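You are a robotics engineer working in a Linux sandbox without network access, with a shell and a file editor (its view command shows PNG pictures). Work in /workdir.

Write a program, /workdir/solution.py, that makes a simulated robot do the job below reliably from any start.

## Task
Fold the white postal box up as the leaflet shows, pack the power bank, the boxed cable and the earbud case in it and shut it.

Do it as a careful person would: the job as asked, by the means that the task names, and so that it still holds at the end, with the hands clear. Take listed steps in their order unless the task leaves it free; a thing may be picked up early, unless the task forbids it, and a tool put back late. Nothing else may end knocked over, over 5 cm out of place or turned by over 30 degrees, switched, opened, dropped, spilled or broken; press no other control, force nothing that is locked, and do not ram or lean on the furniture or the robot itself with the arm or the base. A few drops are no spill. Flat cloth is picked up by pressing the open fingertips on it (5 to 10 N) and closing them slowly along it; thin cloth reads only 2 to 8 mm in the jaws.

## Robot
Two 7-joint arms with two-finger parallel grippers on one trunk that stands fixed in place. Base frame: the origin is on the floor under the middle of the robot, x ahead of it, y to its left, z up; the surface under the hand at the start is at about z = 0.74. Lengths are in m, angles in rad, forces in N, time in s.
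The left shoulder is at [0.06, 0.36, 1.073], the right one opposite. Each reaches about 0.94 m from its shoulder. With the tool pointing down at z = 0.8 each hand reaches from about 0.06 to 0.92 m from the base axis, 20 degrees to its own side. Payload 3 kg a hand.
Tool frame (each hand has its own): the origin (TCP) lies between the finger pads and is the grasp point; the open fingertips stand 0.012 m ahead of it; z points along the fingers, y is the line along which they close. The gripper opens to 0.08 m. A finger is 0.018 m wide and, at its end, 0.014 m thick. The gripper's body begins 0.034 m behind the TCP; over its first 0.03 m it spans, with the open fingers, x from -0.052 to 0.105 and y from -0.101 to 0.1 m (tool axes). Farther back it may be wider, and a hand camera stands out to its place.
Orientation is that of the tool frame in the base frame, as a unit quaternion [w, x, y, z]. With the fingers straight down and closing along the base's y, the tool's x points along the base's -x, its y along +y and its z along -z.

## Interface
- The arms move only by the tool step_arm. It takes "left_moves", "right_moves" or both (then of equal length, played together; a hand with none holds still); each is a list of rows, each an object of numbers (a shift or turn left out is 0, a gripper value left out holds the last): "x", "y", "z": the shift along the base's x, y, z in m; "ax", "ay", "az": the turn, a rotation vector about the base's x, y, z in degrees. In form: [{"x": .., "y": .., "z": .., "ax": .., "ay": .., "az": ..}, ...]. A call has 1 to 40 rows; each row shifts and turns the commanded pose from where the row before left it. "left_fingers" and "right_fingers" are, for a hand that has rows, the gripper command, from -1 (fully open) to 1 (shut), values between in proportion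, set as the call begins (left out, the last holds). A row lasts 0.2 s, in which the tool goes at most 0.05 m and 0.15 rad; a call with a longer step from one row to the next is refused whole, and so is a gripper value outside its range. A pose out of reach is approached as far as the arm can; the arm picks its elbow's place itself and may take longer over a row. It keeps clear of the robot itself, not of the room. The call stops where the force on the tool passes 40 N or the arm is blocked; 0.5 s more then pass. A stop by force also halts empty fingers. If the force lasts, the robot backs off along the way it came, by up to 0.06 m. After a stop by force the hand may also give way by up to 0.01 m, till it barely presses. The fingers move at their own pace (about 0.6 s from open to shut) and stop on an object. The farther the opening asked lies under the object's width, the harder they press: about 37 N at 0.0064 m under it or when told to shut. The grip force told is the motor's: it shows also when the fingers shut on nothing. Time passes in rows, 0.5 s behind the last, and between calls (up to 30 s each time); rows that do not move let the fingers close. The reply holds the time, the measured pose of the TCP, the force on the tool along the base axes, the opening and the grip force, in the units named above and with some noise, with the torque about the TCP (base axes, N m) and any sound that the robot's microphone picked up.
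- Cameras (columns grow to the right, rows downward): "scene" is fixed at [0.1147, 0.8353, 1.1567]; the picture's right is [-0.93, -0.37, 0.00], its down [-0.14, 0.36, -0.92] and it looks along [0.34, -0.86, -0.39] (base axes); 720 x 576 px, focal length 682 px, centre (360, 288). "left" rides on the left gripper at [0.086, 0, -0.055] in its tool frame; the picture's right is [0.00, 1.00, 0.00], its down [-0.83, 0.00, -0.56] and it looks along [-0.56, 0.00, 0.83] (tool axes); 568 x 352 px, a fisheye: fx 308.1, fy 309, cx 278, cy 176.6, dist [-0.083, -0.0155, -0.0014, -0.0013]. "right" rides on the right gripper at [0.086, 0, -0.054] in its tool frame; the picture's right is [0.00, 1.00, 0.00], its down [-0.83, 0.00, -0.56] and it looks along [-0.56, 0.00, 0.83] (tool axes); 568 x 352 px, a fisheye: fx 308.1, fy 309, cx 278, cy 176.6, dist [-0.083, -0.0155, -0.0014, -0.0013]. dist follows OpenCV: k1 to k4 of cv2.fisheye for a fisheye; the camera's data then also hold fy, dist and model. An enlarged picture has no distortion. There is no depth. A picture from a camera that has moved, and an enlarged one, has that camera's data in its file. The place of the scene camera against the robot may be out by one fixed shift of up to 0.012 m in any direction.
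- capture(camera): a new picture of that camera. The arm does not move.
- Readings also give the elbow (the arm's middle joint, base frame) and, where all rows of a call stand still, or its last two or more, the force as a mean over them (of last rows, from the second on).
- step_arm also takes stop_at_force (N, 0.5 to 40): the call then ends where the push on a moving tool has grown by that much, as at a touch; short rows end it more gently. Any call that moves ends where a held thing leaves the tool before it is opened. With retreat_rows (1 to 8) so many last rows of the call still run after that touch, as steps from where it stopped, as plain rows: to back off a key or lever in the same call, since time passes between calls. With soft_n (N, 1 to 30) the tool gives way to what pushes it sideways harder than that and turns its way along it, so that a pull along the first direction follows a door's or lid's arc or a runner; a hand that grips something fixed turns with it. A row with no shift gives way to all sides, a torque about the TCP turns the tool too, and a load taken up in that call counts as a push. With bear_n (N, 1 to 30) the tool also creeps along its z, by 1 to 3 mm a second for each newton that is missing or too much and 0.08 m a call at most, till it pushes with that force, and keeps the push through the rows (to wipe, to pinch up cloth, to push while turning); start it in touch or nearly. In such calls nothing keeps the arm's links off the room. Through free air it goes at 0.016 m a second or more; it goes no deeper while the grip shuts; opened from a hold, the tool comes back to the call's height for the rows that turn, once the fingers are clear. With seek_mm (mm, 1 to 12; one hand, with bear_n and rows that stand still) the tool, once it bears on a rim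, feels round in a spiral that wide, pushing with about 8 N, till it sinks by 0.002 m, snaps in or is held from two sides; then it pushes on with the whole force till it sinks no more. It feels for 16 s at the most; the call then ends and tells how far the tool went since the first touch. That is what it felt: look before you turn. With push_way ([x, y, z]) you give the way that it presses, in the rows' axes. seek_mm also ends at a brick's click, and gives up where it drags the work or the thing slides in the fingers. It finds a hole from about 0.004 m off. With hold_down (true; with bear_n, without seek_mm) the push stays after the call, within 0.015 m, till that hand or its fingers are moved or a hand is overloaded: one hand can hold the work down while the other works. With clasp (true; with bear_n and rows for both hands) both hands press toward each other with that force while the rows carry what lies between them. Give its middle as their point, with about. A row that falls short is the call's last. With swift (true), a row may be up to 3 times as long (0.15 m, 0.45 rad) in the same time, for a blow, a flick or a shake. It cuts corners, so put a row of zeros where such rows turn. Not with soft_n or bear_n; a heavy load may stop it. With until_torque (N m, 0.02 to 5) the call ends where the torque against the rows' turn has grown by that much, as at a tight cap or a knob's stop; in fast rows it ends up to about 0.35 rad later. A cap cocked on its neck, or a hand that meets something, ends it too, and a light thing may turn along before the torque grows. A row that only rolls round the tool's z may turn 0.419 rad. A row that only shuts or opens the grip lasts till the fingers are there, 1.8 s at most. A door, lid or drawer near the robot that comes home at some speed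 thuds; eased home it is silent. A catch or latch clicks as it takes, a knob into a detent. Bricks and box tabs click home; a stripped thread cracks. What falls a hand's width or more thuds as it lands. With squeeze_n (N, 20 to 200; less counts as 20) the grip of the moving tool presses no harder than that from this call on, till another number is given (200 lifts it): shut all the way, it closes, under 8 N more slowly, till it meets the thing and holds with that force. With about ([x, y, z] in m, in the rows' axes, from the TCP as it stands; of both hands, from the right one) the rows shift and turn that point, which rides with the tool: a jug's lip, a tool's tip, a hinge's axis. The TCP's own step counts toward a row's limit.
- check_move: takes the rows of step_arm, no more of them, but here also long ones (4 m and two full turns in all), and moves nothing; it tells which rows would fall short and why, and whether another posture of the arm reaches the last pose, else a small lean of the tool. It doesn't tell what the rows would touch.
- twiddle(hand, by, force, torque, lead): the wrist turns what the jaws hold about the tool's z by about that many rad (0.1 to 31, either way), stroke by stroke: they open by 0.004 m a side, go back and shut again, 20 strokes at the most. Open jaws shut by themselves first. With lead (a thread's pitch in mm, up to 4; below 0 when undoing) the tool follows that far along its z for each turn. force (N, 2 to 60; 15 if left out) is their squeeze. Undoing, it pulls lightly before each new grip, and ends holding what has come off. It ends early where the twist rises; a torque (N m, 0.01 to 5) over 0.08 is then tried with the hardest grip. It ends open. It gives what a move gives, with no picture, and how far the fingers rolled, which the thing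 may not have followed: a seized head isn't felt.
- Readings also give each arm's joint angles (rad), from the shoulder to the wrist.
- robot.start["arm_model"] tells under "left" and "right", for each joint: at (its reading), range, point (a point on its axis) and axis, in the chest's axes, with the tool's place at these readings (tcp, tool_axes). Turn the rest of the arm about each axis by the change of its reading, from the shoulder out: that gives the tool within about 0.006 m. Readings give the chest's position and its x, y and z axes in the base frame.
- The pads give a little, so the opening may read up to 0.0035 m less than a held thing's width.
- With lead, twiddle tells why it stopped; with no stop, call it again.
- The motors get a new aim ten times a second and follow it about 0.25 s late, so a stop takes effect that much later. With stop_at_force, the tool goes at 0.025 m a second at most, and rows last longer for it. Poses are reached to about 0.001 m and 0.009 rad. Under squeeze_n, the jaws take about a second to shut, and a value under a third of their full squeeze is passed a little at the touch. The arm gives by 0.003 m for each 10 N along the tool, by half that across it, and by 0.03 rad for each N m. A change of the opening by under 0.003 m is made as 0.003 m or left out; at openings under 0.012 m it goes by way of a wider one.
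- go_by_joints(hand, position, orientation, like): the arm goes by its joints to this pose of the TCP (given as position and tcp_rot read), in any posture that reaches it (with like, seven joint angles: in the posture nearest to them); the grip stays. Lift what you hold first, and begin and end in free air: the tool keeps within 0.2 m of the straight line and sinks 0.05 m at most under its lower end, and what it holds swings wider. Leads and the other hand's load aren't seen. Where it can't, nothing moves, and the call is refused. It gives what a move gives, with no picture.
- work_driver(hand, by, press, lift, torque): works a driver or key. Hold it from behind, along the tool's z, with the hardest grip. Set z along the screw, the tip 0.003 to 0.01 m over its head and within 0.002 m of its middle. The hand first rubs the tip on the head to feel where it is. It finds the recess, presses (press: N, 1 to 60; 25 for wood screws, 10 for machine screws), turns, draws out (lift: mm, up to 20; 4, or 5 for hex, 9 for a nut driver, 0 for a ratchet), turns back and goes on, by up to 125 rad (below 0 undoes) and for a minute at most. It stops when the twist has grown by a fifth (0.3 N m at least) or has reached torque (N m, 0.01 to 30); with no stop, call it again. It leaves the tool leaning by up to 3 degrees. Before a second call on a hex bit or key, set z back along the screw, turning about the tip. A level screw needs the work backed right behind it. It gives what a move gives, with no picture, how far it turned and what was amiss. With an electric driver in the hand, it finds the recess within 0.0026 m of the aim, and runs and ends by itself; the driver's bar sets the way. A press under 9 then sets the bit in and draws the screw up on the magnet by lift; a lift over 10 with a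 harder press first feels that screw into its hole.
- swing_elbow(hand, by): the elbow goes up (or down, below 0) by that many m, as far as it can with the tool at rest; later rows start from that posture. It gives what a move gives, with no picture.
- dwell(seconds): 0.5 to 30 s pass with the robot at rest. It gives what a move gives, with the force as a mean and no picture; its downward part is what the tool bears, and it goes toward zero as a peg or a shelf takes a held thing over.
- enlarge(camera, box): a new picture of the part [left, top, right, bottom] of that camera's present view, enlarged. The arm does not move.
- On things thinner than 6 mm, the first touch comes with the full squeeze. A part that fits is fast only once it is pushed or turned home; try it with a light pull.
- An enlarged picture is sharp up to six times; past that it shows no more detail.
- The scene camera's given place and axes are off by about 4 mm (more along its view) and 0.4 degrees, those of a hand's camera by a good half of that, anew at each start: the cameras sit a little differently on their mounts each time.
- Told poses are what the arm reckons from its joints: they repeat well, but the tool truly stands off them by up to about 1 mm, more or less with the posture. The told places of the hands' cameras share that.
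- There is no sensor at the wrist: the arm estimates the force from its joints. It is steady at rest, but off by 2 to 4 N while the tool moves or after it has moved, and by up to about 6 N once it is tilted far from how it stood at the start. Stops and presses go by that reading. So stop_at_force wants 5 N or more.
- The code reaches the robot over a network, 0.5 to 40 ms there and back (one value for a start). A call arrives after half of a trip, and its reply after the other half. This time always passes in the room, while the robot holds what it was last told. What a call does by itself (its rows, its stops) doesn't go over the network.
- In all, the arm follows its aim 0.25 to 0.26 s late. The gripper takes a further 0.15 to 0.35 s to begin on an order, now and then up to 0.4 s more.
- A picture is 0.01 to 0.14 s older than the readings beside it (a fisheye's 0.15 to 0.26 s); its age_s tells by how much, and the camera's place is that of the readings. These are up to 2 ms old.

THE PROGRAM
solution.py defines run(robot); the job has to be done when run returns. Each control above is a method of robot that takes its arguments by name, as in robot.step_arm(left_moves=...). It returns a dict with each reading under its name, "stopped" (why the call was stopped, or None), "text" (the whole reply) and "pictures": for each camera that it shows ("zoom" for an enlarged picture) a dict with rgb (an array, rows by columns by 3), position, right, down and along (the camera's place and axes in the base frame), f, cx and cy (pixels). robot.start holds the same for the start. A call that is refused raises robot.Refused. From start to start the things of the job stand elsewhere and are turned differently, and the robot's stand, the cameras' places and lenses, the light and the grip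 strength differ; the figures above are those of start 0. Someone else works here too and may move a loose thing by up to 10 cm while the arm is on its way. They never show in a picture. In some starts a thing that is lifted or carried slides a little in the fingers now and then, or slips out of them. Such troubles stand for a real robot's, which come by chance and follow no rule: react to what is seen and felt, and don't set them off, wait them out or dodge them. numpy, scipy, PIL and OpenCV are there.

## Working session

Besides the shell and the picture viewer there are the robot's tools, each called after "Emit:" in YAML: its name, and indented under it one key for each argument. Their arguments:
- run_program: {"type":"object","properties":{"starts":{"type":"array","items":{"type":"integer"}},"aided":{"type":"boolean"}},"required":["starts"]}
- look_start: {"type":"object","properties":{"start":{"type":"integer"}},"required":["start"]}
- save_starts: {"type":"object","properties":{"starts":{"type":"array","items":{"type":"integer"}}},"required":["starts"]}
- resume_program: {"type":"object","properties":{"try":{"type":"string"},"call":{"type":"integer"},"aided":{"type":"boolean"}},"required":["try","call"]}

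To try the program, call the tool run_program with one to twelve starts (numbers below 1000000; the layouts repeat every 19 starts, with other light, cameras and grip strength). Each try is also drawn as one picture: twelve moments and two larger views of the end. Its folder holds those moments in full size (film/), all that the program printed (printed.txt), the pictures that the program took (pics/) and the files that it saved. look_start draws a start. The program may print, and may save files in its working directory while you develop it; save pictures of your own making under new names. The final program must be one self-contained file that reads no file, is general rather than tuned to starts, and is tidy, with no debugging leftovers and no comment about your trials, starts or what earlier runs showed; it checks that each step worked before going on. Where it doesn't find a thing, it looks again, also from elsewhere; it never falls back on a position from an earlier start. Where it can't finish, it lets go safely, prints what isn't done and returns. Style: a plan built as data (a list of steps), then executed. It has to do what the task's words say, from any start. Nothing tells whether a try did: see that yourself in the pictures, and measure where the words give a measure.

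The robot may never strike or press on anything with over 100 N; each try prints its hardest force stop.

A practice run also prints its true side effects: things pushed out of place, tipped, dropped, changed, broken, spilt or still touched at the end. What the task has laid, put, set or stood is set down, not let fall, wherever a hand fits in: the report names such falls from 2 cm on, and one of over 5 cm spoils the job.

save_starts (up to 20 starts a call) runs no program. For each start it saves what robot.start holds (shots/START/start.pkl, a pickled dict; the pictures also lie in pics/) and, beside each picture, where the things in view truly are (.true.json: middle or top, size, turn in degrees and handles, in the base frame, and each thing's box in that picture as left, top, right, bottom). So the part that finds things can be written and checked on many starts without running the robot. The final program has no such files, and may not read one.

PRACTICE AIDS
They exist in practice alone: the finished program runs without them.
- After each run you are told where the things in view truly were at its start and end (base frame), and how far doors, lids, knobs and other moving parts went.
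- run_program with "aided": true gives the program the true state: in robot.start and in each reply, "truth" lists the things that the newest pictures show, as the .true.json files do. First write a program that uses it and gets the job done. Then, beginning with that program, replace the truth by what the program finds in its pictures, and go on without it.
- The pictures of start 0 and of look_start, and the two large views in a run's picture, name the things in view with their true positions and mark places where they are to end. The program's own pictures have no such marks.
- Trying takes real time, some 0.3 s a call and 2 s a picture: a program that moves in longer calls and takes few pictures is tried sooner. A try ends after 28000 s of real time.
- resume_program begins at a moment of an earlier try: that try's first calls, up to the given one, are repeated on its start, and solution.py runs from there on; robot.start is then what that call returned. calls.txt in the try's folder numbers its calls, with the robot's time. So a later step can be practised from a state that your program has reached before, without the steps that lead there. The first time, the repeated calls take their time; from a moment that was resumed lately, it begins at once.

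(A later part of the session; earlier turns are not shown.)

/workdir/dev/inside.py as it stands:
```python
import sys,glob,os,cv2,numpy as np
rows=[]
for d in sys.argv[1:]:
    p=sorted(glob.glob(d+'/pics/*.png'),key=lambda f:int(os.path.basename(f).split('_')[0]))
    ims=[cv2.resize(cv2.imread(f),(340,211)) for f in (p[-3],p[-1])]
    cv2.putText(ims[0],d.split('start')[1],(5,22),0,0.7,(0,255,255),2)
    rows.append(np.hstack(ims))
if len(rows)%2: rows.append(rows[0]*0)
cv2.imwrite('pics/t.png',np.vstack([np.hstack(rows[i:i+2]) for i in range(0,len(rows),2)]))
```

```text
truly, at the end (base frame, m): white postal box middle [0.488, -0.06, 0.741], turned -3.0 degrees; power bank middle [0.438, -0.057, 0.753], turned 87.0 degrees; white postal box inside top [0.488, -0.058, 0.743], turned -3.0 degrees; boxed cable middle [0.538, -0.059, 0.753], turned 86.0 degrees; earbud case middle [0.488, -0.084, 0.753], turned -93.0 degrees; white postal box wall top middle [0.484, -0.134, 0.787], turned to 80.1 degrees (shut 90.0, open 0.0); white postal box front wall middle [0.484, -0.137, 0.764], turned to 89.4 degrees (shut 90.0, open 0.0); white postal box lid flap middle [0.485, -0.125, 0.768], turned to 86.5 degrees (shut 90.0, open 0.0); white postal box inner wall middle [0.484, -0.13, 0.766], turned to 98.8 degrees (shut 90.0, open 0.0); white postal box lid middle [0.488, -0.053, 0.786], turned to 93.0 degrees (shut 90.0, open 0.0); white postal box right lid wing middle [0.584, -0.061, 0.769], turned to 94.2 degrees (shut 90.0, open 0.0); white postal box right side middle [0.589, -0.066, 0.764], turned to 90.0 degrees (shut 90.0, open 0.0); white postal box left lid wing middle [0.392, -0.051, 0.769], turned to 91.9 degrees (shut 90.0, open 0.0); white postal box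 left side middle [0.387, -0.055, 0.764], turned to 90.1 degrees (shut 90.0, open 0.0); white postal box back wall middle [0.492, 0.017, 0.764], turned to 87.2 degrees (shut 90.0, open 0.0); white postal box right back ear middle [0.568, 0.009, 0.764], turned to 89.4 degrees (shut 90.0, open 0.0)
truly, parts that move: white postal box lid turns from 90 (shut) to 0 (open) degrees: 0 at the start, -0.2 to 93 on the way, 93 at the end; white postal box lid flap turns from 90 (shut) to 0 (open) degrees: 0 at the start, 0 to 135.8 on the way, 86.5 at the end; white postal box right lid wing turns from 90 (shut) to 0 (open) degrees: 0 at the start, 0 to 158.2 on the way, 94.2 at the end; white postal box inner wall turns from 90 (shut) to 0 (open) degrees: 0 at the start, 0 to 110.9 on the way, 98.8 at the end; white postal box back wall turns from 90 (shut) to 0 (open) degrees: -0 at the start, -0.1 to 90.6 on the way, 87.2 at the end; white postal box wall top turns from 90 (shut) to 0 (open) degrees: -0 at the start, -0.4 to 97.6 on the way, 80.1 at the end; white postal box left lid wing turns from 90 (shut) to 0 (open) degrees: 0 at the start, 0 to 154.4 on the way, 91.9 at the end; white postal box front wall turns from 90 (shut) to 0 (open) degrees: -0 at the start, -0 to 91.5 on the way, 89.4 at the end
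find the things
make room for the work on the front
lay the blank square
lift the far side
lift the near side
fold the far side up
  the arm stopped: stopped in row 1 (left hand): the force on the tool passed its limit at 40 N (the readings are from after the stop); the commanded pose is now the measured one
fold the near side up
raise the elbow at the front
lay the blank square again
fold the far front ear in
fold the near front ear in
lift the front
raise the front wall
roll the inner wall in
make room for the work on the back
lay the box square
fold the far back ear in
fold the near back ear in
make room for the work on the lid
lay the box square again
turn both elbows out
lift the far wing
fold the far wing up
raise the elbow at the lid
lift the near wing
fold the near wing up
turn both elbows out again
lift the lid's flap
fold the lid's flap up
pack the earbud case
pack the power bank
pack the boxed cable
shut the lid
The box is packed and shut.

start 1013: the program ran to its end; ended at 1251 s after 693 calls; force stops 1, the hardest at 40 N; side effects: none; picture: runs/155_start1013/film.png
truly, at the start (base frame, m): white postal box middle [0.443, 0.074, 0.741], turned -156.0 degrees; power bank middle [0.431, 0.498, 0.75], turned 36.0 degrees; white postal box inside top [0.444, 0.073, 0.743], turned -156.0 degrees; boxed cable middle [0.379, -0.307, 0.75], turned -146.0 degrees; earbud case middle [0.526, -0.323, 0.75], turned -118.0 degrees; box leaflet middle [0.774, 0.057, 0.873], turned -90.0 degrees; white postal box left side middle [0.557, 0.124, 0.741], turned to 0.0 degrees (shut 90.0, open 0.0); white postal box left front ear middle [0.516, 0.217, 0.741], turned to -0.0 degrees (shut 90.0, open 0.0); white postal box left back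 ear middle [0.597, 0.034, 0.741], turned to 0.0 degrees (shut 90.0, open 0.0); white postal box lid flap middle [0.557, -0.185, 0.741], turned to 0.0 degrees (shut 90.0, open 0.0); white postal box lid middle [0.521, -0.103, 0.741], turned to 0.0 degrees (shut 90.0, open 0.0); white postal box right lid wing middle [0.418, -0.151, 0.741], turned to 0.0 degrees (shut 90.0, open 0.0); white postal box front wall middle [0.404, 0.165, 0.741], turned to -0.0 degrees (shut 90.0, open 0.0); white postal box wall top middle [0.393, 0.189, 0.741], turned to -0.0 degrees (shut 90.0, open 0.0); white postal box inner wall middle [0.383, 0.212, 0.741], turned to 0.0 degrees (shut 90.0, open 0.0); white postal box left lid wing middle [0.627, -0.059, 0.741], turned to 0.0 degrees (shut 90.0, open 0.0)
truly, at the end (base frame, m): white postal box wall top middle [0.467, 0.134, 0.787], turned to 81.0 degrees (shut 90.0, open 0.0); white postal box front wall middle [0.467, 0.137, 0.764], turned to 89.4 degrees (shut 90.0, open 0.0); white postal box lid flap middle [0.468, 0.126, 0.768], turned to 86.6 degrees (shut 90.0, open 0.0); white postal box inner wall middle [0.468, 0.13, 0.765], turned to 97.9 degrees (shut 90.0, open 0.0); white postal box lid middle [0.473, 0.053, 0.786], turned to 93.0 degrees (shut 90.0, open 0.0); white postal box left side middle [0.573, 0.068, 0.764], turned to 91.4 degrees (shut 90.0, open 0.0); white postal box right side middle [0.372, 0.054, 0.764], turned to 91.4 degrees (shut 90.0, open 0.0); white postal box back wall middle [0.478, -0.017, 0.764], turned to 87.2 degrees (shut 90.0, open 0.0); box leaflet middle [0.774, 0.057, 0.873], turned -90.0 degrees
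truly, parts that move: white postal box left side turns from 90 (shut) to 0 (open) degrees: 0 at the start, 0 to 153.1 on the way, 91.4 at the end; white postal box left front ear turns from 90 (shut) to 0 (open) degrees: -0 at the start, -54.1 to 155.2 on the way, 89.6 at the end; white postal box left back ear turns from 90 (shut) to 0 (open) degrees: 0 at the start, -54.1 to 152.5 on the way, 89.6 at the end; white postal box lid flap turns from 90 (shut) to 0 (open) degrees: 0 at the start, 0 to 134.2 on the way, 86.6 at the end; white postal box lid turns from 90 (shut) to 0 (open) degrees: 0 at the start, -0.2 to 93 on the way, 93 at the end; white postal box right lid wing turns from 90 (shut) to 0 (open) degrees: 0 at the start, 0 to 156.7 on the way, 93.2 at the end; white postal box front wall turns from 90 (shut) to 0 (open) degrees: -0 at the start, -0.1 to 91.6 on the way, 89.4 at the end; white postal box wall top turns from 90 (shut) to 0 (open) degrees: -0 at the start, -0 to 98.1 on the way, 81 at the end
find the things
make room for the work on the front
lay the blank square
  the box doesn't follow the fingers
lift the far side
lift the near side
fold the far side up
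fold the near side up
raise the elbow at the front
lay the blank square again
fold the far front ear in
fold the near front ear in
lift the front
raise the front wall
roll the inner wall in
  the tabs haven't clicked home
make room for the work on the back
lay the box square
fold the far back ear in
fold the near back ear in
make room for the work on the lid
lay the box square again
turn both elbows out
lift the far wing
fold the far wing up
raise the elbow at the lid
lift the near wing
fold the near wing up
turn both elbows out again
lift the lid's flap
fold the lid's flap up
pack the earbud case
pack the power bank
pack the boxed cable
shut the lid
The box is packed and shut.

start 1014: the program ran to its end; ended at 1231 s after 670 calls; force stops 0; side effects: none; picture: runs/155_start1014/film.png
truly, at the start (base frame, m): white postal box middle [0.511, 0.1, 0.741], turned 178.0 degrees; power bank middle [0.564, 0.424, 0.75], turned -126.0 degrees; white postal box inside top [0.511, 0.098, 0.743], turned 178.0 degrees; boxed cable middle [0.449, -0.3, 0.75], turned -57.0 degrees; earbud case middle [0.679, -0.266, 0.75], turned -43.0 degrees; white postal box inner wall middle [0.516, 0.25, 0.741], turned to 0.0 degrees (shut 90.0, open 0.0); white postal box wall top middle [0.516, 0.225, 0.741], turned to -0.0 degrees (shut 90.0, open 0.0); white postal box lid flap middle [0.501, -0.183, 0.741], turned to 0.0 degrees (shut 90.0, open 0.0); white postal box front wall middle [0.515, 0.199, 0.741], turned to -0.0 degrees (shut 90.0, open 0.0); white postal box lid middle [0.504, -0.094, 0.741], turned to 0.0 degrees (shut 90.0, open 0.0); white postal box right front ear middle [0.391, 0.206, 0.741], turned to -0.0 degrees (shut 90.0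, open 0.0); white postal box left lid wing middle [0.618, -0.101, 0.741], turned to 0.0 degrees (shut 90.0, open 0.0); white postal box back wall middle [0.507, 0.0, 0.741], turned to -0.0 degrees (shut 90.0, open 0.0); white postal box left front ear middle [0.639, 0.197, 0.741], turned to -0.0 degrees (shut 90.0, open 0.0); white postal box right lid wing middle [0.39, -0.092, 0.741], turned to 0.0 degrees (shut 90.0, open 0.0); white postal box left back ear middle [0.631, -0.003, 0.741], turned to 0.0 degrees (shut 90.0, open 0.0)
truly, at the end (base frame, m): white postal box wall top middle [0.496, 0.134, 0.787], turned to 80.6 degrees (shut 90.0, open 0.0); white postal box front wall middle [0.496, 0.137, 0.764], turned to 89.4 degrees (shut 90.0, open 0.0); white postal box lid flap middle [0.496, 0.126, 0.768], turned to 86.6 degrees (shut 90.0, open 0.0); white postal box inner wall middle [0.496, 0.13, 0.766], turned to 98.4 degrees (shut 90.0, open 0.0); white postal box lid middle [0.498, 0.053, 0.786], turned to 92.9 degrees (shut 90.0, open 0.0); white postal box left side middle [0.599, 0.062, 0.764], turned to 90.2 degrees (shut 90.0, open 0.0); white postal box right lid wing middle [0.402, 0.054, 0.769], turned to 94.3 degrees (shut 90.0, open 0.0); white postal box right side middle [0.396, 0.058, 0.764], turned to 90.4 degrees (shut 90.0, open 0.0); white postal box back wall middle [0.499, -0.017, 0.764], turned to 87.2 degrees (shut 90.0, open 0.0); box leaflet middle [0.854, 0.015, 0.873], turned -93.0 degrees
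truly, parts that move: white postal box inner wall turns from 90 (shut) to 0 (open) degrees: 0 at the start, 0 to 110 on the way, 98.4 at the end; white postal box wall top turns from 90 (shut) to 0 (open) degrees: -0 at the start, -0 to 98 on the way, 80.6 at the end; white postal box lid flap turns from 90 (shut) to 0 (open) degrees: 0 at the start, 0 to 136.6 on the way, 86.6 at the end; white postal box front wall turns from 90 (shut) to 0 (open) degrees: -0 at the start, -0 to 91.7 on the way, 89.4 at the end; white postal box lid turns from 90 (shut) to 0 (open) degrees: 0 at the start, -0.3 to 92.9 on the way, 92.9 at the end; white postal box right front ear turns from 90 (shut) to 0 (open) degrees: -0 at the start, -64.4 to 152.8 on the way, 89.6 at the end; white postal box left lid wing turns from 90 (shut) to 0 (open) degrees: 0 at the start, 0 to 157.6 on the way, 93.8 at the end; white postal box back wall turns from 90 (shut) to 0 (open) degrees: -0 at the start, -0.1 to 90.6 on the way, 87.2 at the end
find the things
make room for the work on the front
  the arm stopped: stopped in row 13 (left hand): the held thing left the tool; the commanded pose is now the measured one
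lay the blank square
lift the far side
lift the near side
fold the far side up
fold the near side up
raise the elbow at the front
lay the blank square again
fold the far front ear in
fold the near front ear in
lift the front
raise the front wall
roll the inner wall in
make room for the work on the back
lay the box square
fold the far back ear in
fold the near back ear in
make room for the work on the lid
lay the box square again
turn both elbows out
lift the far wing
fold the far wing up
raise the elbow at the lid
lift the near wing
fold the near wing up
turn both elbows out again
lift the lid's flap
fold the lid's flap up
pack the earbud case
pack the power bank
  the arm stopped: stopped in row 6 (left hand): the held thing left the tool; the commanded pose is now the measured one
  the arm stopped: stopped in row 21 (left hand): the held thing left the tool; the commanded pose is now the measured one
pack the boxed cable
  the arm stopped: stopped in row 5 (right hand): the held thing left the tool; the commanded pose is now the measured one
shut the lid
The box is packed and shut.

start 1015: the program ran to its end; ended at 1065 s after 555 calls; force stops 3, the hardest at 42 N; side effects: none; picture: runs/155_start1015/film.png
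truly, at the start (base frame, m): white postal box middle [0.392, -0.18, 0.741], turned 4.0 degrees; power bank middle [0.452, 0.261, 0.75], turned 130.0 degrees; white postal box inside top [0.392, -0.178, 0.743], turned 4.0 degrees; boxed cable middle [0.56, -0.39, 0.75], turned -164.0 degrees; earbud case middle [0.295, -0.456, 0.75], turned 16.0 degrees; box leaflet middle [0.769, -0.101, 0.873], turned -84.0 degrees; white postal box right lid wing middle [0.492, 0.024, 0.741], turned to 0.0 degrees (shut 90.0, open 0.0); white postal box right back ear middle [0.508, -0.073, 0.741], turned to 0.0 degrees (shut 90.0, open 0.0); white postal box inner wall middle [0.402, -0.33, 0.741], turned to 0.0 degrees (shut 90.0, open 0.0); white postal box wall top middle [0.4, -0.304, 0.741], turned to -0.0 degrees (shut 90.0, open 0.0); white postal box right side middle [0.516, -0.171, 0.741], turned to 0.0 degrees (shut 90.0, open 0.0); white postal box front wall middle [0.399, -0.279, 0.741], turned to -0.0 degrees (shut 90.0, open 0.0); white postal box lid middle [0.378, 0.013, 0.741], turned to 0.0 degrees (shut 90.0, open 0.0); white postal box back wall middle [0.385, -0.081, 0.741], turned to -0.0 degrees (shut 90.0, open 0.0); white postal box left front ear middle [0.275, -0.29, 0.741], turned to -0.0 degrees (shut 90.0, open 0.0); white postal box right front ear middle [0.523, -0.272, 0.741], turned to -0.0 degrees (shut 90.0, open 0.0)
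truly, at the end (base frame, m): white postal box middle [0.448, -0.033, 0.741], turned -2.0 degrees; power bank middle [0.398, -0.032, 0.753], turned 86.0 degrees; white postal box inside top [0.448, -0.032, 0.743], turned -2.0 degrees; boxed cable middle [0.494, -0.029, 0.753], turned -90.0 degrees; earbud case middle [0.445, -0.057, 0.753], turned 87.0 degrees; white postal box wall top middle [0.446, -0.107, 0.787], turned to 79.9 degrees (shut 90.0, open 0.0); white postal box front wall middle [0.446, -0.11, 0.764], turned to 89.5 degrees (shut 90.0, open 0.0); white postal box inner wall middle [0.446, -0.103, 0.766], turned to 99.1 degrees (shut 90.0, open 0.0); white postal box lid flap middle [0.446, -0.098, 0.766], turned to 86.0 degrees (shut 90.0, open 0.0); white postal box lid middle [0.448, -0.026, 0.785], turned to 93.6 degrees (shut 90.0, open 0.0); white postal box right lid wing middle [0.544, -0.032, 0.768], turned to 94.2 degrees (shut 90.0, open 0.0); white postal box right side middle [0.549, -0.036, 0.764], turned to 91.5 degrees (shut 90.0, open 0.0); white postal box left lid wing middle [0.352, -0.026, 0.768], turned to 93.4 degrees (shut 90.0, open 0.0); white postal box left side middle [0.347, -0.03, 0.764], turned to 90.4 degrees (shut 90.0, open 0.0); white postal box back wall middle [0.451, 0.044, 0.764], turned to 87.3 degrees (shut 90.0, open 0.0); white postal box right back ear middle [0.526, 0.038, 0.763], turned to 89.5 degrees (shut 90.0, open 0.0)
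truly, parts that move: white postal box right lid wing turns from 90 (shut) to 0 (open) degrees: 0 at the start, 0 to 158.4 on the way, 94.2 at the end; white postal box right back ear turns from 90 (shut) to 0 (open) degrees: 0 at the start, -61.2 to 149.7 on the way, 89.5 at the end; white postal box inner wall turns from 90 (shut) to 0 (open) degrees: 0 at the start, 0 to 109.7 on the way, 99.1 at the end; white postal box wall top turns from 90 (shut) to 0 (open) degrees: -0 at the start, -0 to 89.7 on the way, 79.9 at the end; white postal box right side turns from 90 (shut) to 0 (open) degrees: 0 at the start, 0 to 155.3 on the way, 91.5 at the end; white postal box front wall turns from 90 (shut) to 0 (open) degrees: -0 at the start, -0 to 91.6 on the way, 89.5 at the end; white postal box lid turns from 90 (shut) to 0 (open) degrees: 0 at the start, -0.2 to 93.6 on the way, 93.6 at the end; white postal box back wall turns from 90 (shut) to 0 (open) degrees: -0 at the start, -0.2 to 90.7 on the way, 87.3 at the end
find the things
make room for the work on the front
lay the blank square
lift the far side
lift the near side
fold the far side up
fold the near side up
raise the elbow at the front
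lay the blank square again
fold the far front ear in
fold the near front ear in
lift the front
raise the front wall
roll the inner wall in
make room for the work on the back
lay the box square
fold the far back ear in
fold the near back ear in
make room for the work on the lid
lay the box square again
turn both elbows out
lift the far wing
fold the far wing up
raise the elbow at the lid
lift the near wing
fold the near wing up
turn both elbows out again
lift the lid's flap
fold the lid's flap up
pack the earbud case
pack the power bank
pack the boxed cable
shut the lid
The box is packed and shut.

start 1016: the program ran to its end; ended at 1206 s after 596 calls; force stops 0; side effects: none; picture: runs/155_start1016/film.png
truly, at the start (base frame, m): white postal box middle [0.372, 0.027, 0.741], turned -6.0 degrees; power bank middle [0.45, 0.487, 0.75], turned 154.0 degrees; white postal box inside top [0.372, 0.029, 0.743], turned -6.0 degrees; boxed cable middle [0.369, -0.252, 0.75], turned 57.0 degrees; earbud case middle [0.249, -0.221, 0.75], turned -21.0 degrees; white postal box right lid wing middle [0.507, 0.21, 0.741], turned to 0.0 degrees (shut 90.0, open 0.0); white postal box lid flap middle [0.404, 0.308, 0.741], turned to 0.0 degrees (shut 90.0, open 0.0); white postal box lid middle [0.394, 0.219, 0.741], turned to 0.0 degrees (shut 90.0, open 0.0); box leaflet middle [0.663, 0.137, 0.873], turned -91.0 degrees; white postal box right back ear middle [0.506, 0.112, 0.741], turned to 0.0 degrees (shut 90.0, open 0.0); white postal box back wall middle [0.383, 0.126, 0.741], turned to -0.0 degrees (shut 90.0, open 0.0); white postal box left lid wing middle [0.28, 0.235, 0.741], turned to 0.0 degrees (shut 90.0, open 0.0); white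 postal box right front ear middle [0.484, -0.088, 0.741], turned to -0.0 degrees (shut 90.0, open 0.0); white postal box left back ear middle [0.26, 0.139, 0.741], turned to 0.0 degrees (shut 90.0, open 0.0); white postal box right side middle [0.495, 0.013, 0.741], turned to 0.0 degrees (shut 90.0, open 0.0); white postal box inner wall middle [0.355, -0.122, 0.741], turned to 0.0 degrees (shut 90.0, open 0.0)
truly, at the end (base frame, m): white postal box middle [0.363, -0.213, 0.741], turned -1.0 degrees; power bank middle [0.314, -0.206, 0.753], turned 89.0 degrees; white postal box inside top [0.363, -0.211, 0.743], turned -1.0 degrees; boxed cable middle [0.411, -0.211, 0.753], turned 89.0 degrees; earbud case middle [0.363, -0.239, 0.753], turned -91.0 degrees; white postal box wall top middle [0.362, -0.286, 0.787], turned to 80.9 degrees (shut 90.0, open 0.0); white postal box front wall middle [0.362, -0.29, 0.764], turned to 89.4 degrees (shut 90.0, open 0.0); white postal box inner wall middle [0.362, -0.283, 0.766], turned to 98.1 degrees (shut 90.0, open 0.0); white postal box lid flap middle [0.362, -0.278, 0.766], turned to 86.1 degrees (shut 90.0, open 0.0); white postal box right lid wing middle [0.458, -0.21, 0.768], turned to 95.3 degrees (shut 90.0, open 0.0); white postal box right side middle [0.464, -0.214, 0.764], turned to 90.8 degrees (shut 90.0, open 0.0); white postal box lid middle [0.363, -0.206, 0.785], turned to 93.6 degrees (shut 90.0, open 0.0); box leaflet middle [0.663, 0.137, 0.873], turned -91.0 degrees; white postal box right back ear middle [0.439, -0.14, 0.764], turned to 89.8 degrees (shut 90.0, open 0.0); white postal box back wall middle [0.363, -0.135, 0.764], turned to 87.3 degrees (shut 90.0, open 0.0); white postal box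 left lid wing middle [0.267, -0.208, 0.768], turned to 92.9 degrees (shut 90.0, open 0.0)
truly, parts that move: white postal box right lid wing turns from 90 (shut) to 0 (open) degrees: 0 at the start, 0 to 159.9 on the way, 95.3 at the end; white postal box lid flap turns from 90 (shut) to 0 (open) degrees: 0 at the start, 0 to 131.5 on the way, 86.1 at the end; white postal box lid turns from 90 (shut) to 0 (open) degrees: 0 at the start, -0.3 to 93.6 on the way, 93.6 at the end; white postal box right back ear turns from 90 (shut) to 0 (open) degrees: 0 at the start, -58.9 to 155.2 on the way, 89.8 at the end; white postal box back wall turns from 90 (shut) to 0 (open) degrees: -0 at the start, -0.1 to 90.6 on the way, 87.3 at the end; white postal box left lid wing turns from 90 (shut) to 0 (open) degrees: 0 at the start, 0 to 155.8 on the way, 92.9 at the end; white postal box right front ear turns from 90 (shut) to 0 (open) degrees: -0 at the start, -58.9 to 153.8 on the way, 89.6 at the end; white postal box left back ear turns from 90 (shut) to 0 (open) degrees: 0 at the start, -61.9 to 154.4 on the way, 90.4 at the end
find the things
make room for the work on the front
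lay the blank square
lift the far side
lift the near side
fold the far side up
  the arm stopped: row 14 (row 14: the arm would meet the other arm; short by 0.004 m and 0.0 rad)
fold the near side up
raise the elbow at the front
lay the blank square again
fold the far front ear in
fold the near front ear in
lift the front
raise the front wall
roll the inner wall in
make room for the work on the back
lay the box square
fold the far back ear in
fold the near back ear in
make room for the work on the lid
lay the box square again
turn both elbows out
lift the far wing
fold the far wing up
raise the elbow at the lid
lift the near wing
fold the near wing up
turn both elbows out again
lift the lid's flap
fold the lid's flap up
pack the earbud case
pack the power bank
pack the boxed cable
shut the lid
The box is packed and shut.

start 1017: the program ran to its end; ended at 1157 s after 618 calls; force stops 2, the hardest at 42 N; side effects: none; picture: runs/155_start1017/film.png
truly, at the start (base frame, m): white postal box middle [0.578, -0.024, 0.741], turned -180.0 degrees; power bank middle [0.414, 0.298, 0.75], turned -154.0 degrees; white postal box inside top [0.578, -0.026, 0.743], turned -180.0 degrees; boxed cable middle [0.432, -0.375, 0.75], turned 64.0 degrees; earbud case middle [0.571, -0.393, 0.75], turned -80.0 degrees; white postal box right front ear middle [0.453, 0.077, 0.741], turned to -0.0 degrees (shut 90.0, open 0.0); white postal box wall top middle [0.577, 0.101, 0.741], turned to -0.0 degrees (shut 90.0, open 0.0); white postal box inner wall middle [0.577, 0.126, 0.741], turned to 0.0 degrees (shut 90.0, open 0.0); white postal box front wall middle [0.577, 0.075, 0.741], turned to -0.0 degrees (shut 90.0, open 0.0); white postal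 box right side middle [0.454, -0.025, 0.741], turned to 0.0 degrees (shut 90.0, open 0.0); white postal box lid flap middle [0.58, -0.307, 0.741], turned to 0.0 degrees (shut 90.0, open 0.0); white postal box left front ear middle [0.701, 0.078, 0.741], turned to -0.0 degrees (shut 90.0, open 0.0); white postal box right lid wing middle [0.465, -0.221, 0.741], turned to 0.0 degrees (shut 90.0, open 0.0); white postal box lid middle [0.579, -0.218, 0.741], turned to 0.0 degrees (shut 90.0, open 0.0); white postal box right back ear middle [0.455, -0.124, 0.741], turned to 0.0 degrees (shut 90.0, open 0.0); white postal box left side middle [0.702, -0.024, 0.741], turned to 0.0 degrees (shut 90.0, open 0.0)
truly, at the end (base frame, m): white postal box middle [0.508, 0.038, 0.741], turned -177.0 degrees; white postal box wall top middle [0.504, 0.112, 0.787], turned to 79.4 degrees (shut 90.0, open 0.0); white postal box front wall middle [0.503, 0.115, 0.764], turned to 89.5 degrees (shut 90.0, open 0.0); white postal box inner wall middle [0.504, 0.108, 0.766], turned to 99.5 degrees (shut 90.0, open 0.0); white postal box lid flap middle [0.504, 0.104, 0.767], turned to 86.4 degrees (shut 90.0, open 0.0); white postal box lid middle [0.508, 0.031, 0.786], turned to 93.2 degrees (shut 90.0, open 0.0); white postal box left side middle [0.609, 0.044, 0.764], turned to 90.2 degrees (shut 90.0, open 0.0); white postal box right lid wing middle [0.412, 0.028, 0.769], turned to 91.9 degrees (shut 90.0, open 0.0); white postal box right side middle [0.407, 0.032, 0.764], turned to 89.9 degrees (shut 90.0, open 0.0); white postal box back wall middle [0.513, -0.039, 0.764], turned to 87.2 degrees (shut 90.0, open 0.0); white postal box right back ear middle [0.436, -0.039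, 0.764], turned to 89.4 degrees (shut 90.0, open 0.0); box leaflet middle [0.882, -0.064, 0.873], turned -88.0 degrees
truly, parts that move: white postal box right front ear turns from 90 (shut) to 0 (open) degrees: -0 at the start, -63.2 to 153 on the way, 89.6 at the end; white postal box wall top turns from 90 (shut) to 0 (open) degrees: -0 at the start, -0 to 98 on the way, 79.4 at the end; white postal box inner wall turns from 90 (shut) to 0 (open) degrees: 0 at the start, 0 to 109.5 on the way, 99.5 at the end; white postal box front wall turns from 90 (shut) to 0 (open) degrees: -0 at the start, -0 to 91.7 on the way, 89.5 at the end; white postal box right side turns from 90 (shut) to 0 (open) degrees: 0 at the start, 0 to 155.8 on the way, 89.9 at the end; white postal box lid flap turns from 90 (shut) to 0 (open) degrees: 0 at the start, 0 to 131.9 on the way, 86.4 at the end; white postal box left front ear turns from 90 (shut) to 0 (open) degrees: -0 at the start, -53 to 154.7 on the way, 89.6 at the end; white postal box right lid wing turns from 90 (shut) to 0 (open) degrees: 0 at the start, 0 to 154.5 on the way, 91.9 at the end
find the things
make room for the work on the front
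lay the blank square
lift the far side
lift the near side
fold the far side up
fold the near side up
raise the elbow at the front
lay the blank square again
fold the far front ear in
fold the near front ear in
lift the front
raise the front wall
roll the inner wall in
  the arm stopped: stopped in row 3 (right hand): the force on the tool passed its limit at 40 N (the readings are from after the stop); the commanded pose is now the measured one
make room for the work on the back
lay the box square
fold the far back ear in
fold the near back ear in
make room for the work on the lid
lay the box square again
turn both elbows out
lift the far wing
fold the far wing up
raise the elbow at the lid
lift the near wing
fold the near wing up
turn both elbows out again
lift the lid's flap
fold the lid's flap up
pack the earbud case
pack the power bank
pack the boxed cable
shut the lid
The box is packed and shut.

start 1018: the program ran to its end; ended at 1045 s after 552 calls; force stops 1, the hardest at 40 N; side effects: none; picture: runs/155_start1018/film.png
truly, at the start (base frame, m): white postal box middle [0.482, -0.078, 0.741], turned 15.0 degrees; power bank middle [0.63, 0.319, 0.75], turned 156.0 degrees; white postal box inside top [0.482, -0.077, 0.743], turned 15.0 degrees; boxed cable middle [0.615, -0.472, 0.75], turned 83.0 degrees; earbud case middle [0.481, -0.329, 0.75], turned 66.0 degrees; white postal box back wall middle [0.456, 0.017, 0.741], turned to -0.0 degrees (shut 90.0, open 0.0); white postal box lid middle [0.431, 0.108, 0.741], turned to 0.0 degrees (shut 90.0, open 0.0); white postal box right back ear middle [0.576, 0.05, 0.741], turned to 0.0 degrees (shut 90.0, open 0.0); white postal box right lid wing middle [0.54, 0.141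, 0.741], turned to 0.0 degrees (shut 90.0, open 0.0); white postal box lid flap middle [0.408, 0.194, 0.741], turned to 0.0 degrees (shut 90.0, open 0.0); white postal box right side middle [0.602, -0.045, 0.741], turned to 0.0 degrees (shut 90.0, open 0.0); white postal box left back ear middle [0.337, -0.016, 0.741], turned to 0.0 degrees (shut 90.0, open 0.0); white postal box left lid wing middle [0.32, 0.081, 0.741], turned to 0.0 degrees (shut 90.0, open 0.0); white postal box inner wall middle [0.522, -0.223, 0.741], turned to 0.0 degrees (shut 90.0, open 0.0); white postal box left side middle [0.363, -0.111, 0.741], turned to 0.0 degrees (shut 90.0, open 0.0); white postal box wall top middle [0.515, -0.199, 0.741], turned to -0.0 degrees (shut 90.0, open 0.0)
truly, at the end (base frame, m): white postal box middle [0.476, -0.062, 0.741], turned -1.0 degrees; power bank middle [0.429, -0.059, 0.753], turned 89.0 degrees; white postal box inside top [0.476, -0.06, 0.743], turned -1.0 degrees; boxed cable middle [0.526, -0.058, 0.753], turned 90.0 degrees; earbud case middle [0.475, -0.089, 0.753], turned 90.0 degrees; white postal box wall top middle [0.475, -0.136, 0.787], turned to 80.1 degrees (shut 90.0, open 0.0); white postal box front wall middle [0.475, -0.139, 0.764], turned to 89.4 degrees (shut 90.0, open 0.0); white postal box inner wall middle [0.475, -0.132, 0.766], turned to 98.8 degrees (shut 90.0, open 0.0); white postal box lid flap middle [0.475, -0.127, 0.767], turned to 86.4 degrees (shut 90.0, open 0.0); white postal box lid middle [0.476, -0.055, 0.786], turned to 93.1 degrees (shut 90.0, open 0.0); white postal box right lid wing middle [0.572, -0.059, 0.769], turned to 92.8 degrees (shut 90.0, open 0.0); white postal box right side middle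 [0.577, -0.063, 0.764], turned to 90.2 degrees (shut 90.0, open 0.0); white postal box left lid wing middle [0.379, -0.057, 0.769], turned to 91.7 degrees (shut 90.0, open 0.0); white postal box left side middle [0.375, -0.061, 0.764], turned to 91.2 degrees (shut 90.0, open 0.0); white postal box back wall middle [0.477, 0.016, 0.764], turned to 87.2 degrees (shut 90.0, open 0.0); white postal box right back ear middle [0.553, 0.011, 0.764], turned to 89.4 degrees (shut 90.0, open 0.0)
truly, parts that move: white postal box back wall turns from 90 (shut) to 0 (open) degrees: -0 at the start, -0.1 to 90.6 on the way, 87.2 at the end; white postal box lid turns from 90 (shut) to 0 (open) degrees: 0 at the start, -0.3 to 93.1 on the way, 93.1 at the end; white postal box right back ear turns from 90 (shut) to 0 (open) degrees: 0 at the start, -56.7 to 155.2 on the way, 89.4 at the end; white postal box right lid wing turns from 90 (shut) to 0 (open) degrees: 0 at the start, 0 to 156.1 on the way, 92.8 at the end; white postal box lid flap turns from 90 (shut) to 0 (open) degrees: 0 at the start, 0 to 129.8 on the way, 86.4 at the end; white postal box right side turns from 90 (shut) to 0 (open) degrees: 0 at the start, 0 to 153.9 on the way, 90.2 at the end; white postal box left back ear turns from 90 (shut) to 0 (open) degrees: 0 at the start, -67.9 to 155 on the way, 89.4 at the end; white postal box left lid wing turns from 90 (shut) to 0 (open) degrees: 0 at the start, 0 to 154.1 on the way, 91.7 at the end
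find the things
make room for the work on the front
lay the blank square
lift the far side
lift the near side
fold the far side up
fold the near side up
raise the elbow at the front
lay the blank square again
fold the far front ear in
fold the near front ear in
lift the front
raise the front wall
roll the inner wall in
make room for the work on the back
lay the box square
fold the far back ear in
fold the near back ear in
make room for the work on the lid
lay the box square again
turn both elbows out
lift the far wing
fold the far wing up
raise the elbow at the lid
lift the near wing
fold the near wing up
turn both elbows out again
lift the lid's flap
fold the lid's flap up
pack the earbud case
pack the power bank
pack the boxed cable
shut the lid
The box is packed and shut.

start 1019: the program ran to its end; ended at 1242 s after 648 calls; force stops 1, the hardest at 40 N; side effects: none; picture: runs/155_start1019/film.png
truly, at the start (base frame, m): white postal box middle [0.404, -0.066, 0.741], turned 4.0 degrees; power bank middle [0.445, 0.389, 0.75], turned 9.0 degrees; white postal box inside top [0.403, -0.065, 0.743], turned 4.0 degrees; boxed cable middle [0.44, -0.433, 0.75], turned -31.0 degrees; earbud case middle [0.521, -0.348, 0.75], turned -4.0 degrees; box leaflet middle [0.698, -0.054, 0.873], turned -79.0 degrees; white postal box right lid wing middle [0.503, 0.138, 0.741], turned to 0.0 degrees (shut 90.0, open 0.0); white postal box right back ear middle [0.52, 0.041, 0.741], turned to 0.0 degrees (shut 90.0, open 0.0); white postal box inner wall middle [0.415, -0.217, 0.741], turned to 0.0 degrees (shut 90.0, open 0.0); white postal box right side middle [0.527, -0.057, 0.741], turned to 0.0 degrees (shut 90.0, open 0.0);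 white postal box wall top middle [0.413, -0.191, 0.741], turned to -0.0 degrees (shut 90.0, open 0.0); white postal box right front ear middle [0.535, -0.159, 0.741], turned to -0.0 degrees (shut 90.0, open 0.0); white postal box lid middle [0.389, 0.126, 0.741], turned to 0.0 degrees (shut 90.0, open 0.0); white postal box back wall middle [0.396, 0.033, 0.741], turned to -0.0 degrees (shut 90.0, open 0.0); white postal box lid flap middle [0.383, 0.216, 0.741], turned to 0.0 degrees (shut 90.0, open 0.0); white postal box front wall middle [0.411, -0.165, 0.741], turned to -0.0 degrees (shut 90.0, open 0.0)
truly, at the end (base frame, m): white postal box middle [0.369, -0.207, 0.741], turned -1.0 degrees; power bank middle [0.321, -0.204, 0.753], turned -91.0 degrees; white postal box inside top [0.369, -0.206, 0.743], turned -1.0 degrees; boxed cable middle [0.416, -0.207, 0.753], turned -91.0 degrees; earbud case middle [0.368, -0.23, 0.753], turned 89.0 degrees; white postal box wall top middle [0.367, -0.281, 0.787], turned to 80.8 degrees (shut 90.0, open 0.0); white postal box front wall middle [0.367, -0.284, 0.764], turned to 89.4 degrees (shut 90.0, open 0.0); white postal box lid flap middle [0.367, -0.273, 0.768], turned to 86.5 degrees (shut 90.0, open 0.0); white postal box inner wall middle [0.367, -0.277, 0.766], turned to 98.2 degrees (shut 90.0, open 0.0); white postal box right lid wing middle [0.465, -0.205, 0.769], turned to 93.2 degrees (shut 90.0, open 0.0); white postal box right side middle [0.47, -0.209, 0.764], turned to 90.7 degrees (shut 90.0, open 0.0); white postal box lid middle [0.369, -0.2, 0.786], turned to 93.0 degrees (shut 90.0, open 0.0); white postal box right back ear middle [0.446, -0.135, 0.764], turned to 89.4 degrees (shut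 90.0, open 0.0); white postal box back wall middle [0.37, -0.13, 0.764], turned to 87.2 degrees (shut 90.0, open 0.0); white postal box left lid wing middle [0.273, -0.201, 0.769], turned to 92.8 degrees (shut 90.0, open 0.0); white postal box left side middle [0.268, -0.205, 0.764], turned to 90.6 degrees (shut 90.0, open 0.0)
truly, parts that move: white postal box right lid wing turns from 90 (shut) to 0 (open) degrees: 0 at the start, 0 to 156.7 on the way, 93.2 at the end; white postal box right back ear turns from 90 (shut) to 0 (open) degrees: 0 at the start, -56.7 to 153.9 on the way, 89.4 at the end; white postal box inner wall turns from 90 (shut) to 0 (open) degrees: 0 at the start, -0.1 to 109.3 on the way, 98.2 at the end; white postal box right side turns from 90 (shut) to 0 (open) degrees: 0 at the start, 0 to 153.8 on the way, 90.7 at the end; white postal box wall top turns from 90 (shut) to 0 (open) degrees: -0 at the start, -0 to 98 on the way, 80.8 at the end; white postal box right front ear turns from 90 (shut) to 0 (open) degrees: -0 at the start, -56.7 to 153.4 on the way, 89.6 at the end; white postal box lid turns from 90 (shut) to 0 (open) degrees: 0 at the start, -0.3 to 93.1 on the way, 93 at the end; white postal box back wall turns from 90 (shut) to 0 (open) degrees: -0 at the start, -0.1 to 90.6 on the way, 87.2 at the end
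find the things
make room for the work on the front
lay the blank square
lift the far side
lift the near side
  the arm stopped: stopped in row 5 (left hand): the force on the tool passed its limit at 40 N (the readings are from after the stop); the commanded pose is now the measured one
fold the far side up
  the arm stopped: row 10 (row 10: the arm would meet the other arm; short by 0.005 m and 0.0 rad)
fold the near side up
raise the elbow at the front
lay the blank square again
fold the far front ear in
fold the near front ear in
lift the front
raise the front wall
roll the inner wall in
make room for the work on the back
lay the box square
fold the far back ear in
fold the near back ear in
make room for the work on the lid
lay the box square again
turn both elbows out
lift the far wing
fold the far wing up
raise the elbow at the lid
lift the near wing
fold the near wing up
turn both elbows out again
lift the lid's flap
fold the lid's flap up
pack the earbud case
pack the power bank
pack the boxed cable
shut the lid
The box is packed and shut.
```

```bash
cd /workdir && python3 dev/inside.py runs/155_* && head -5 runs/155_start1012/calls.txt && grep -n -i "stop" runs/155_start1012/calls.txt | cut -c1-300 | head
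```

```text
1 1.2 s step_arm
2 2.3 s step_arm
3 2.3 s capture
4 2.5 s capture
5 3.9 s step_arm
```

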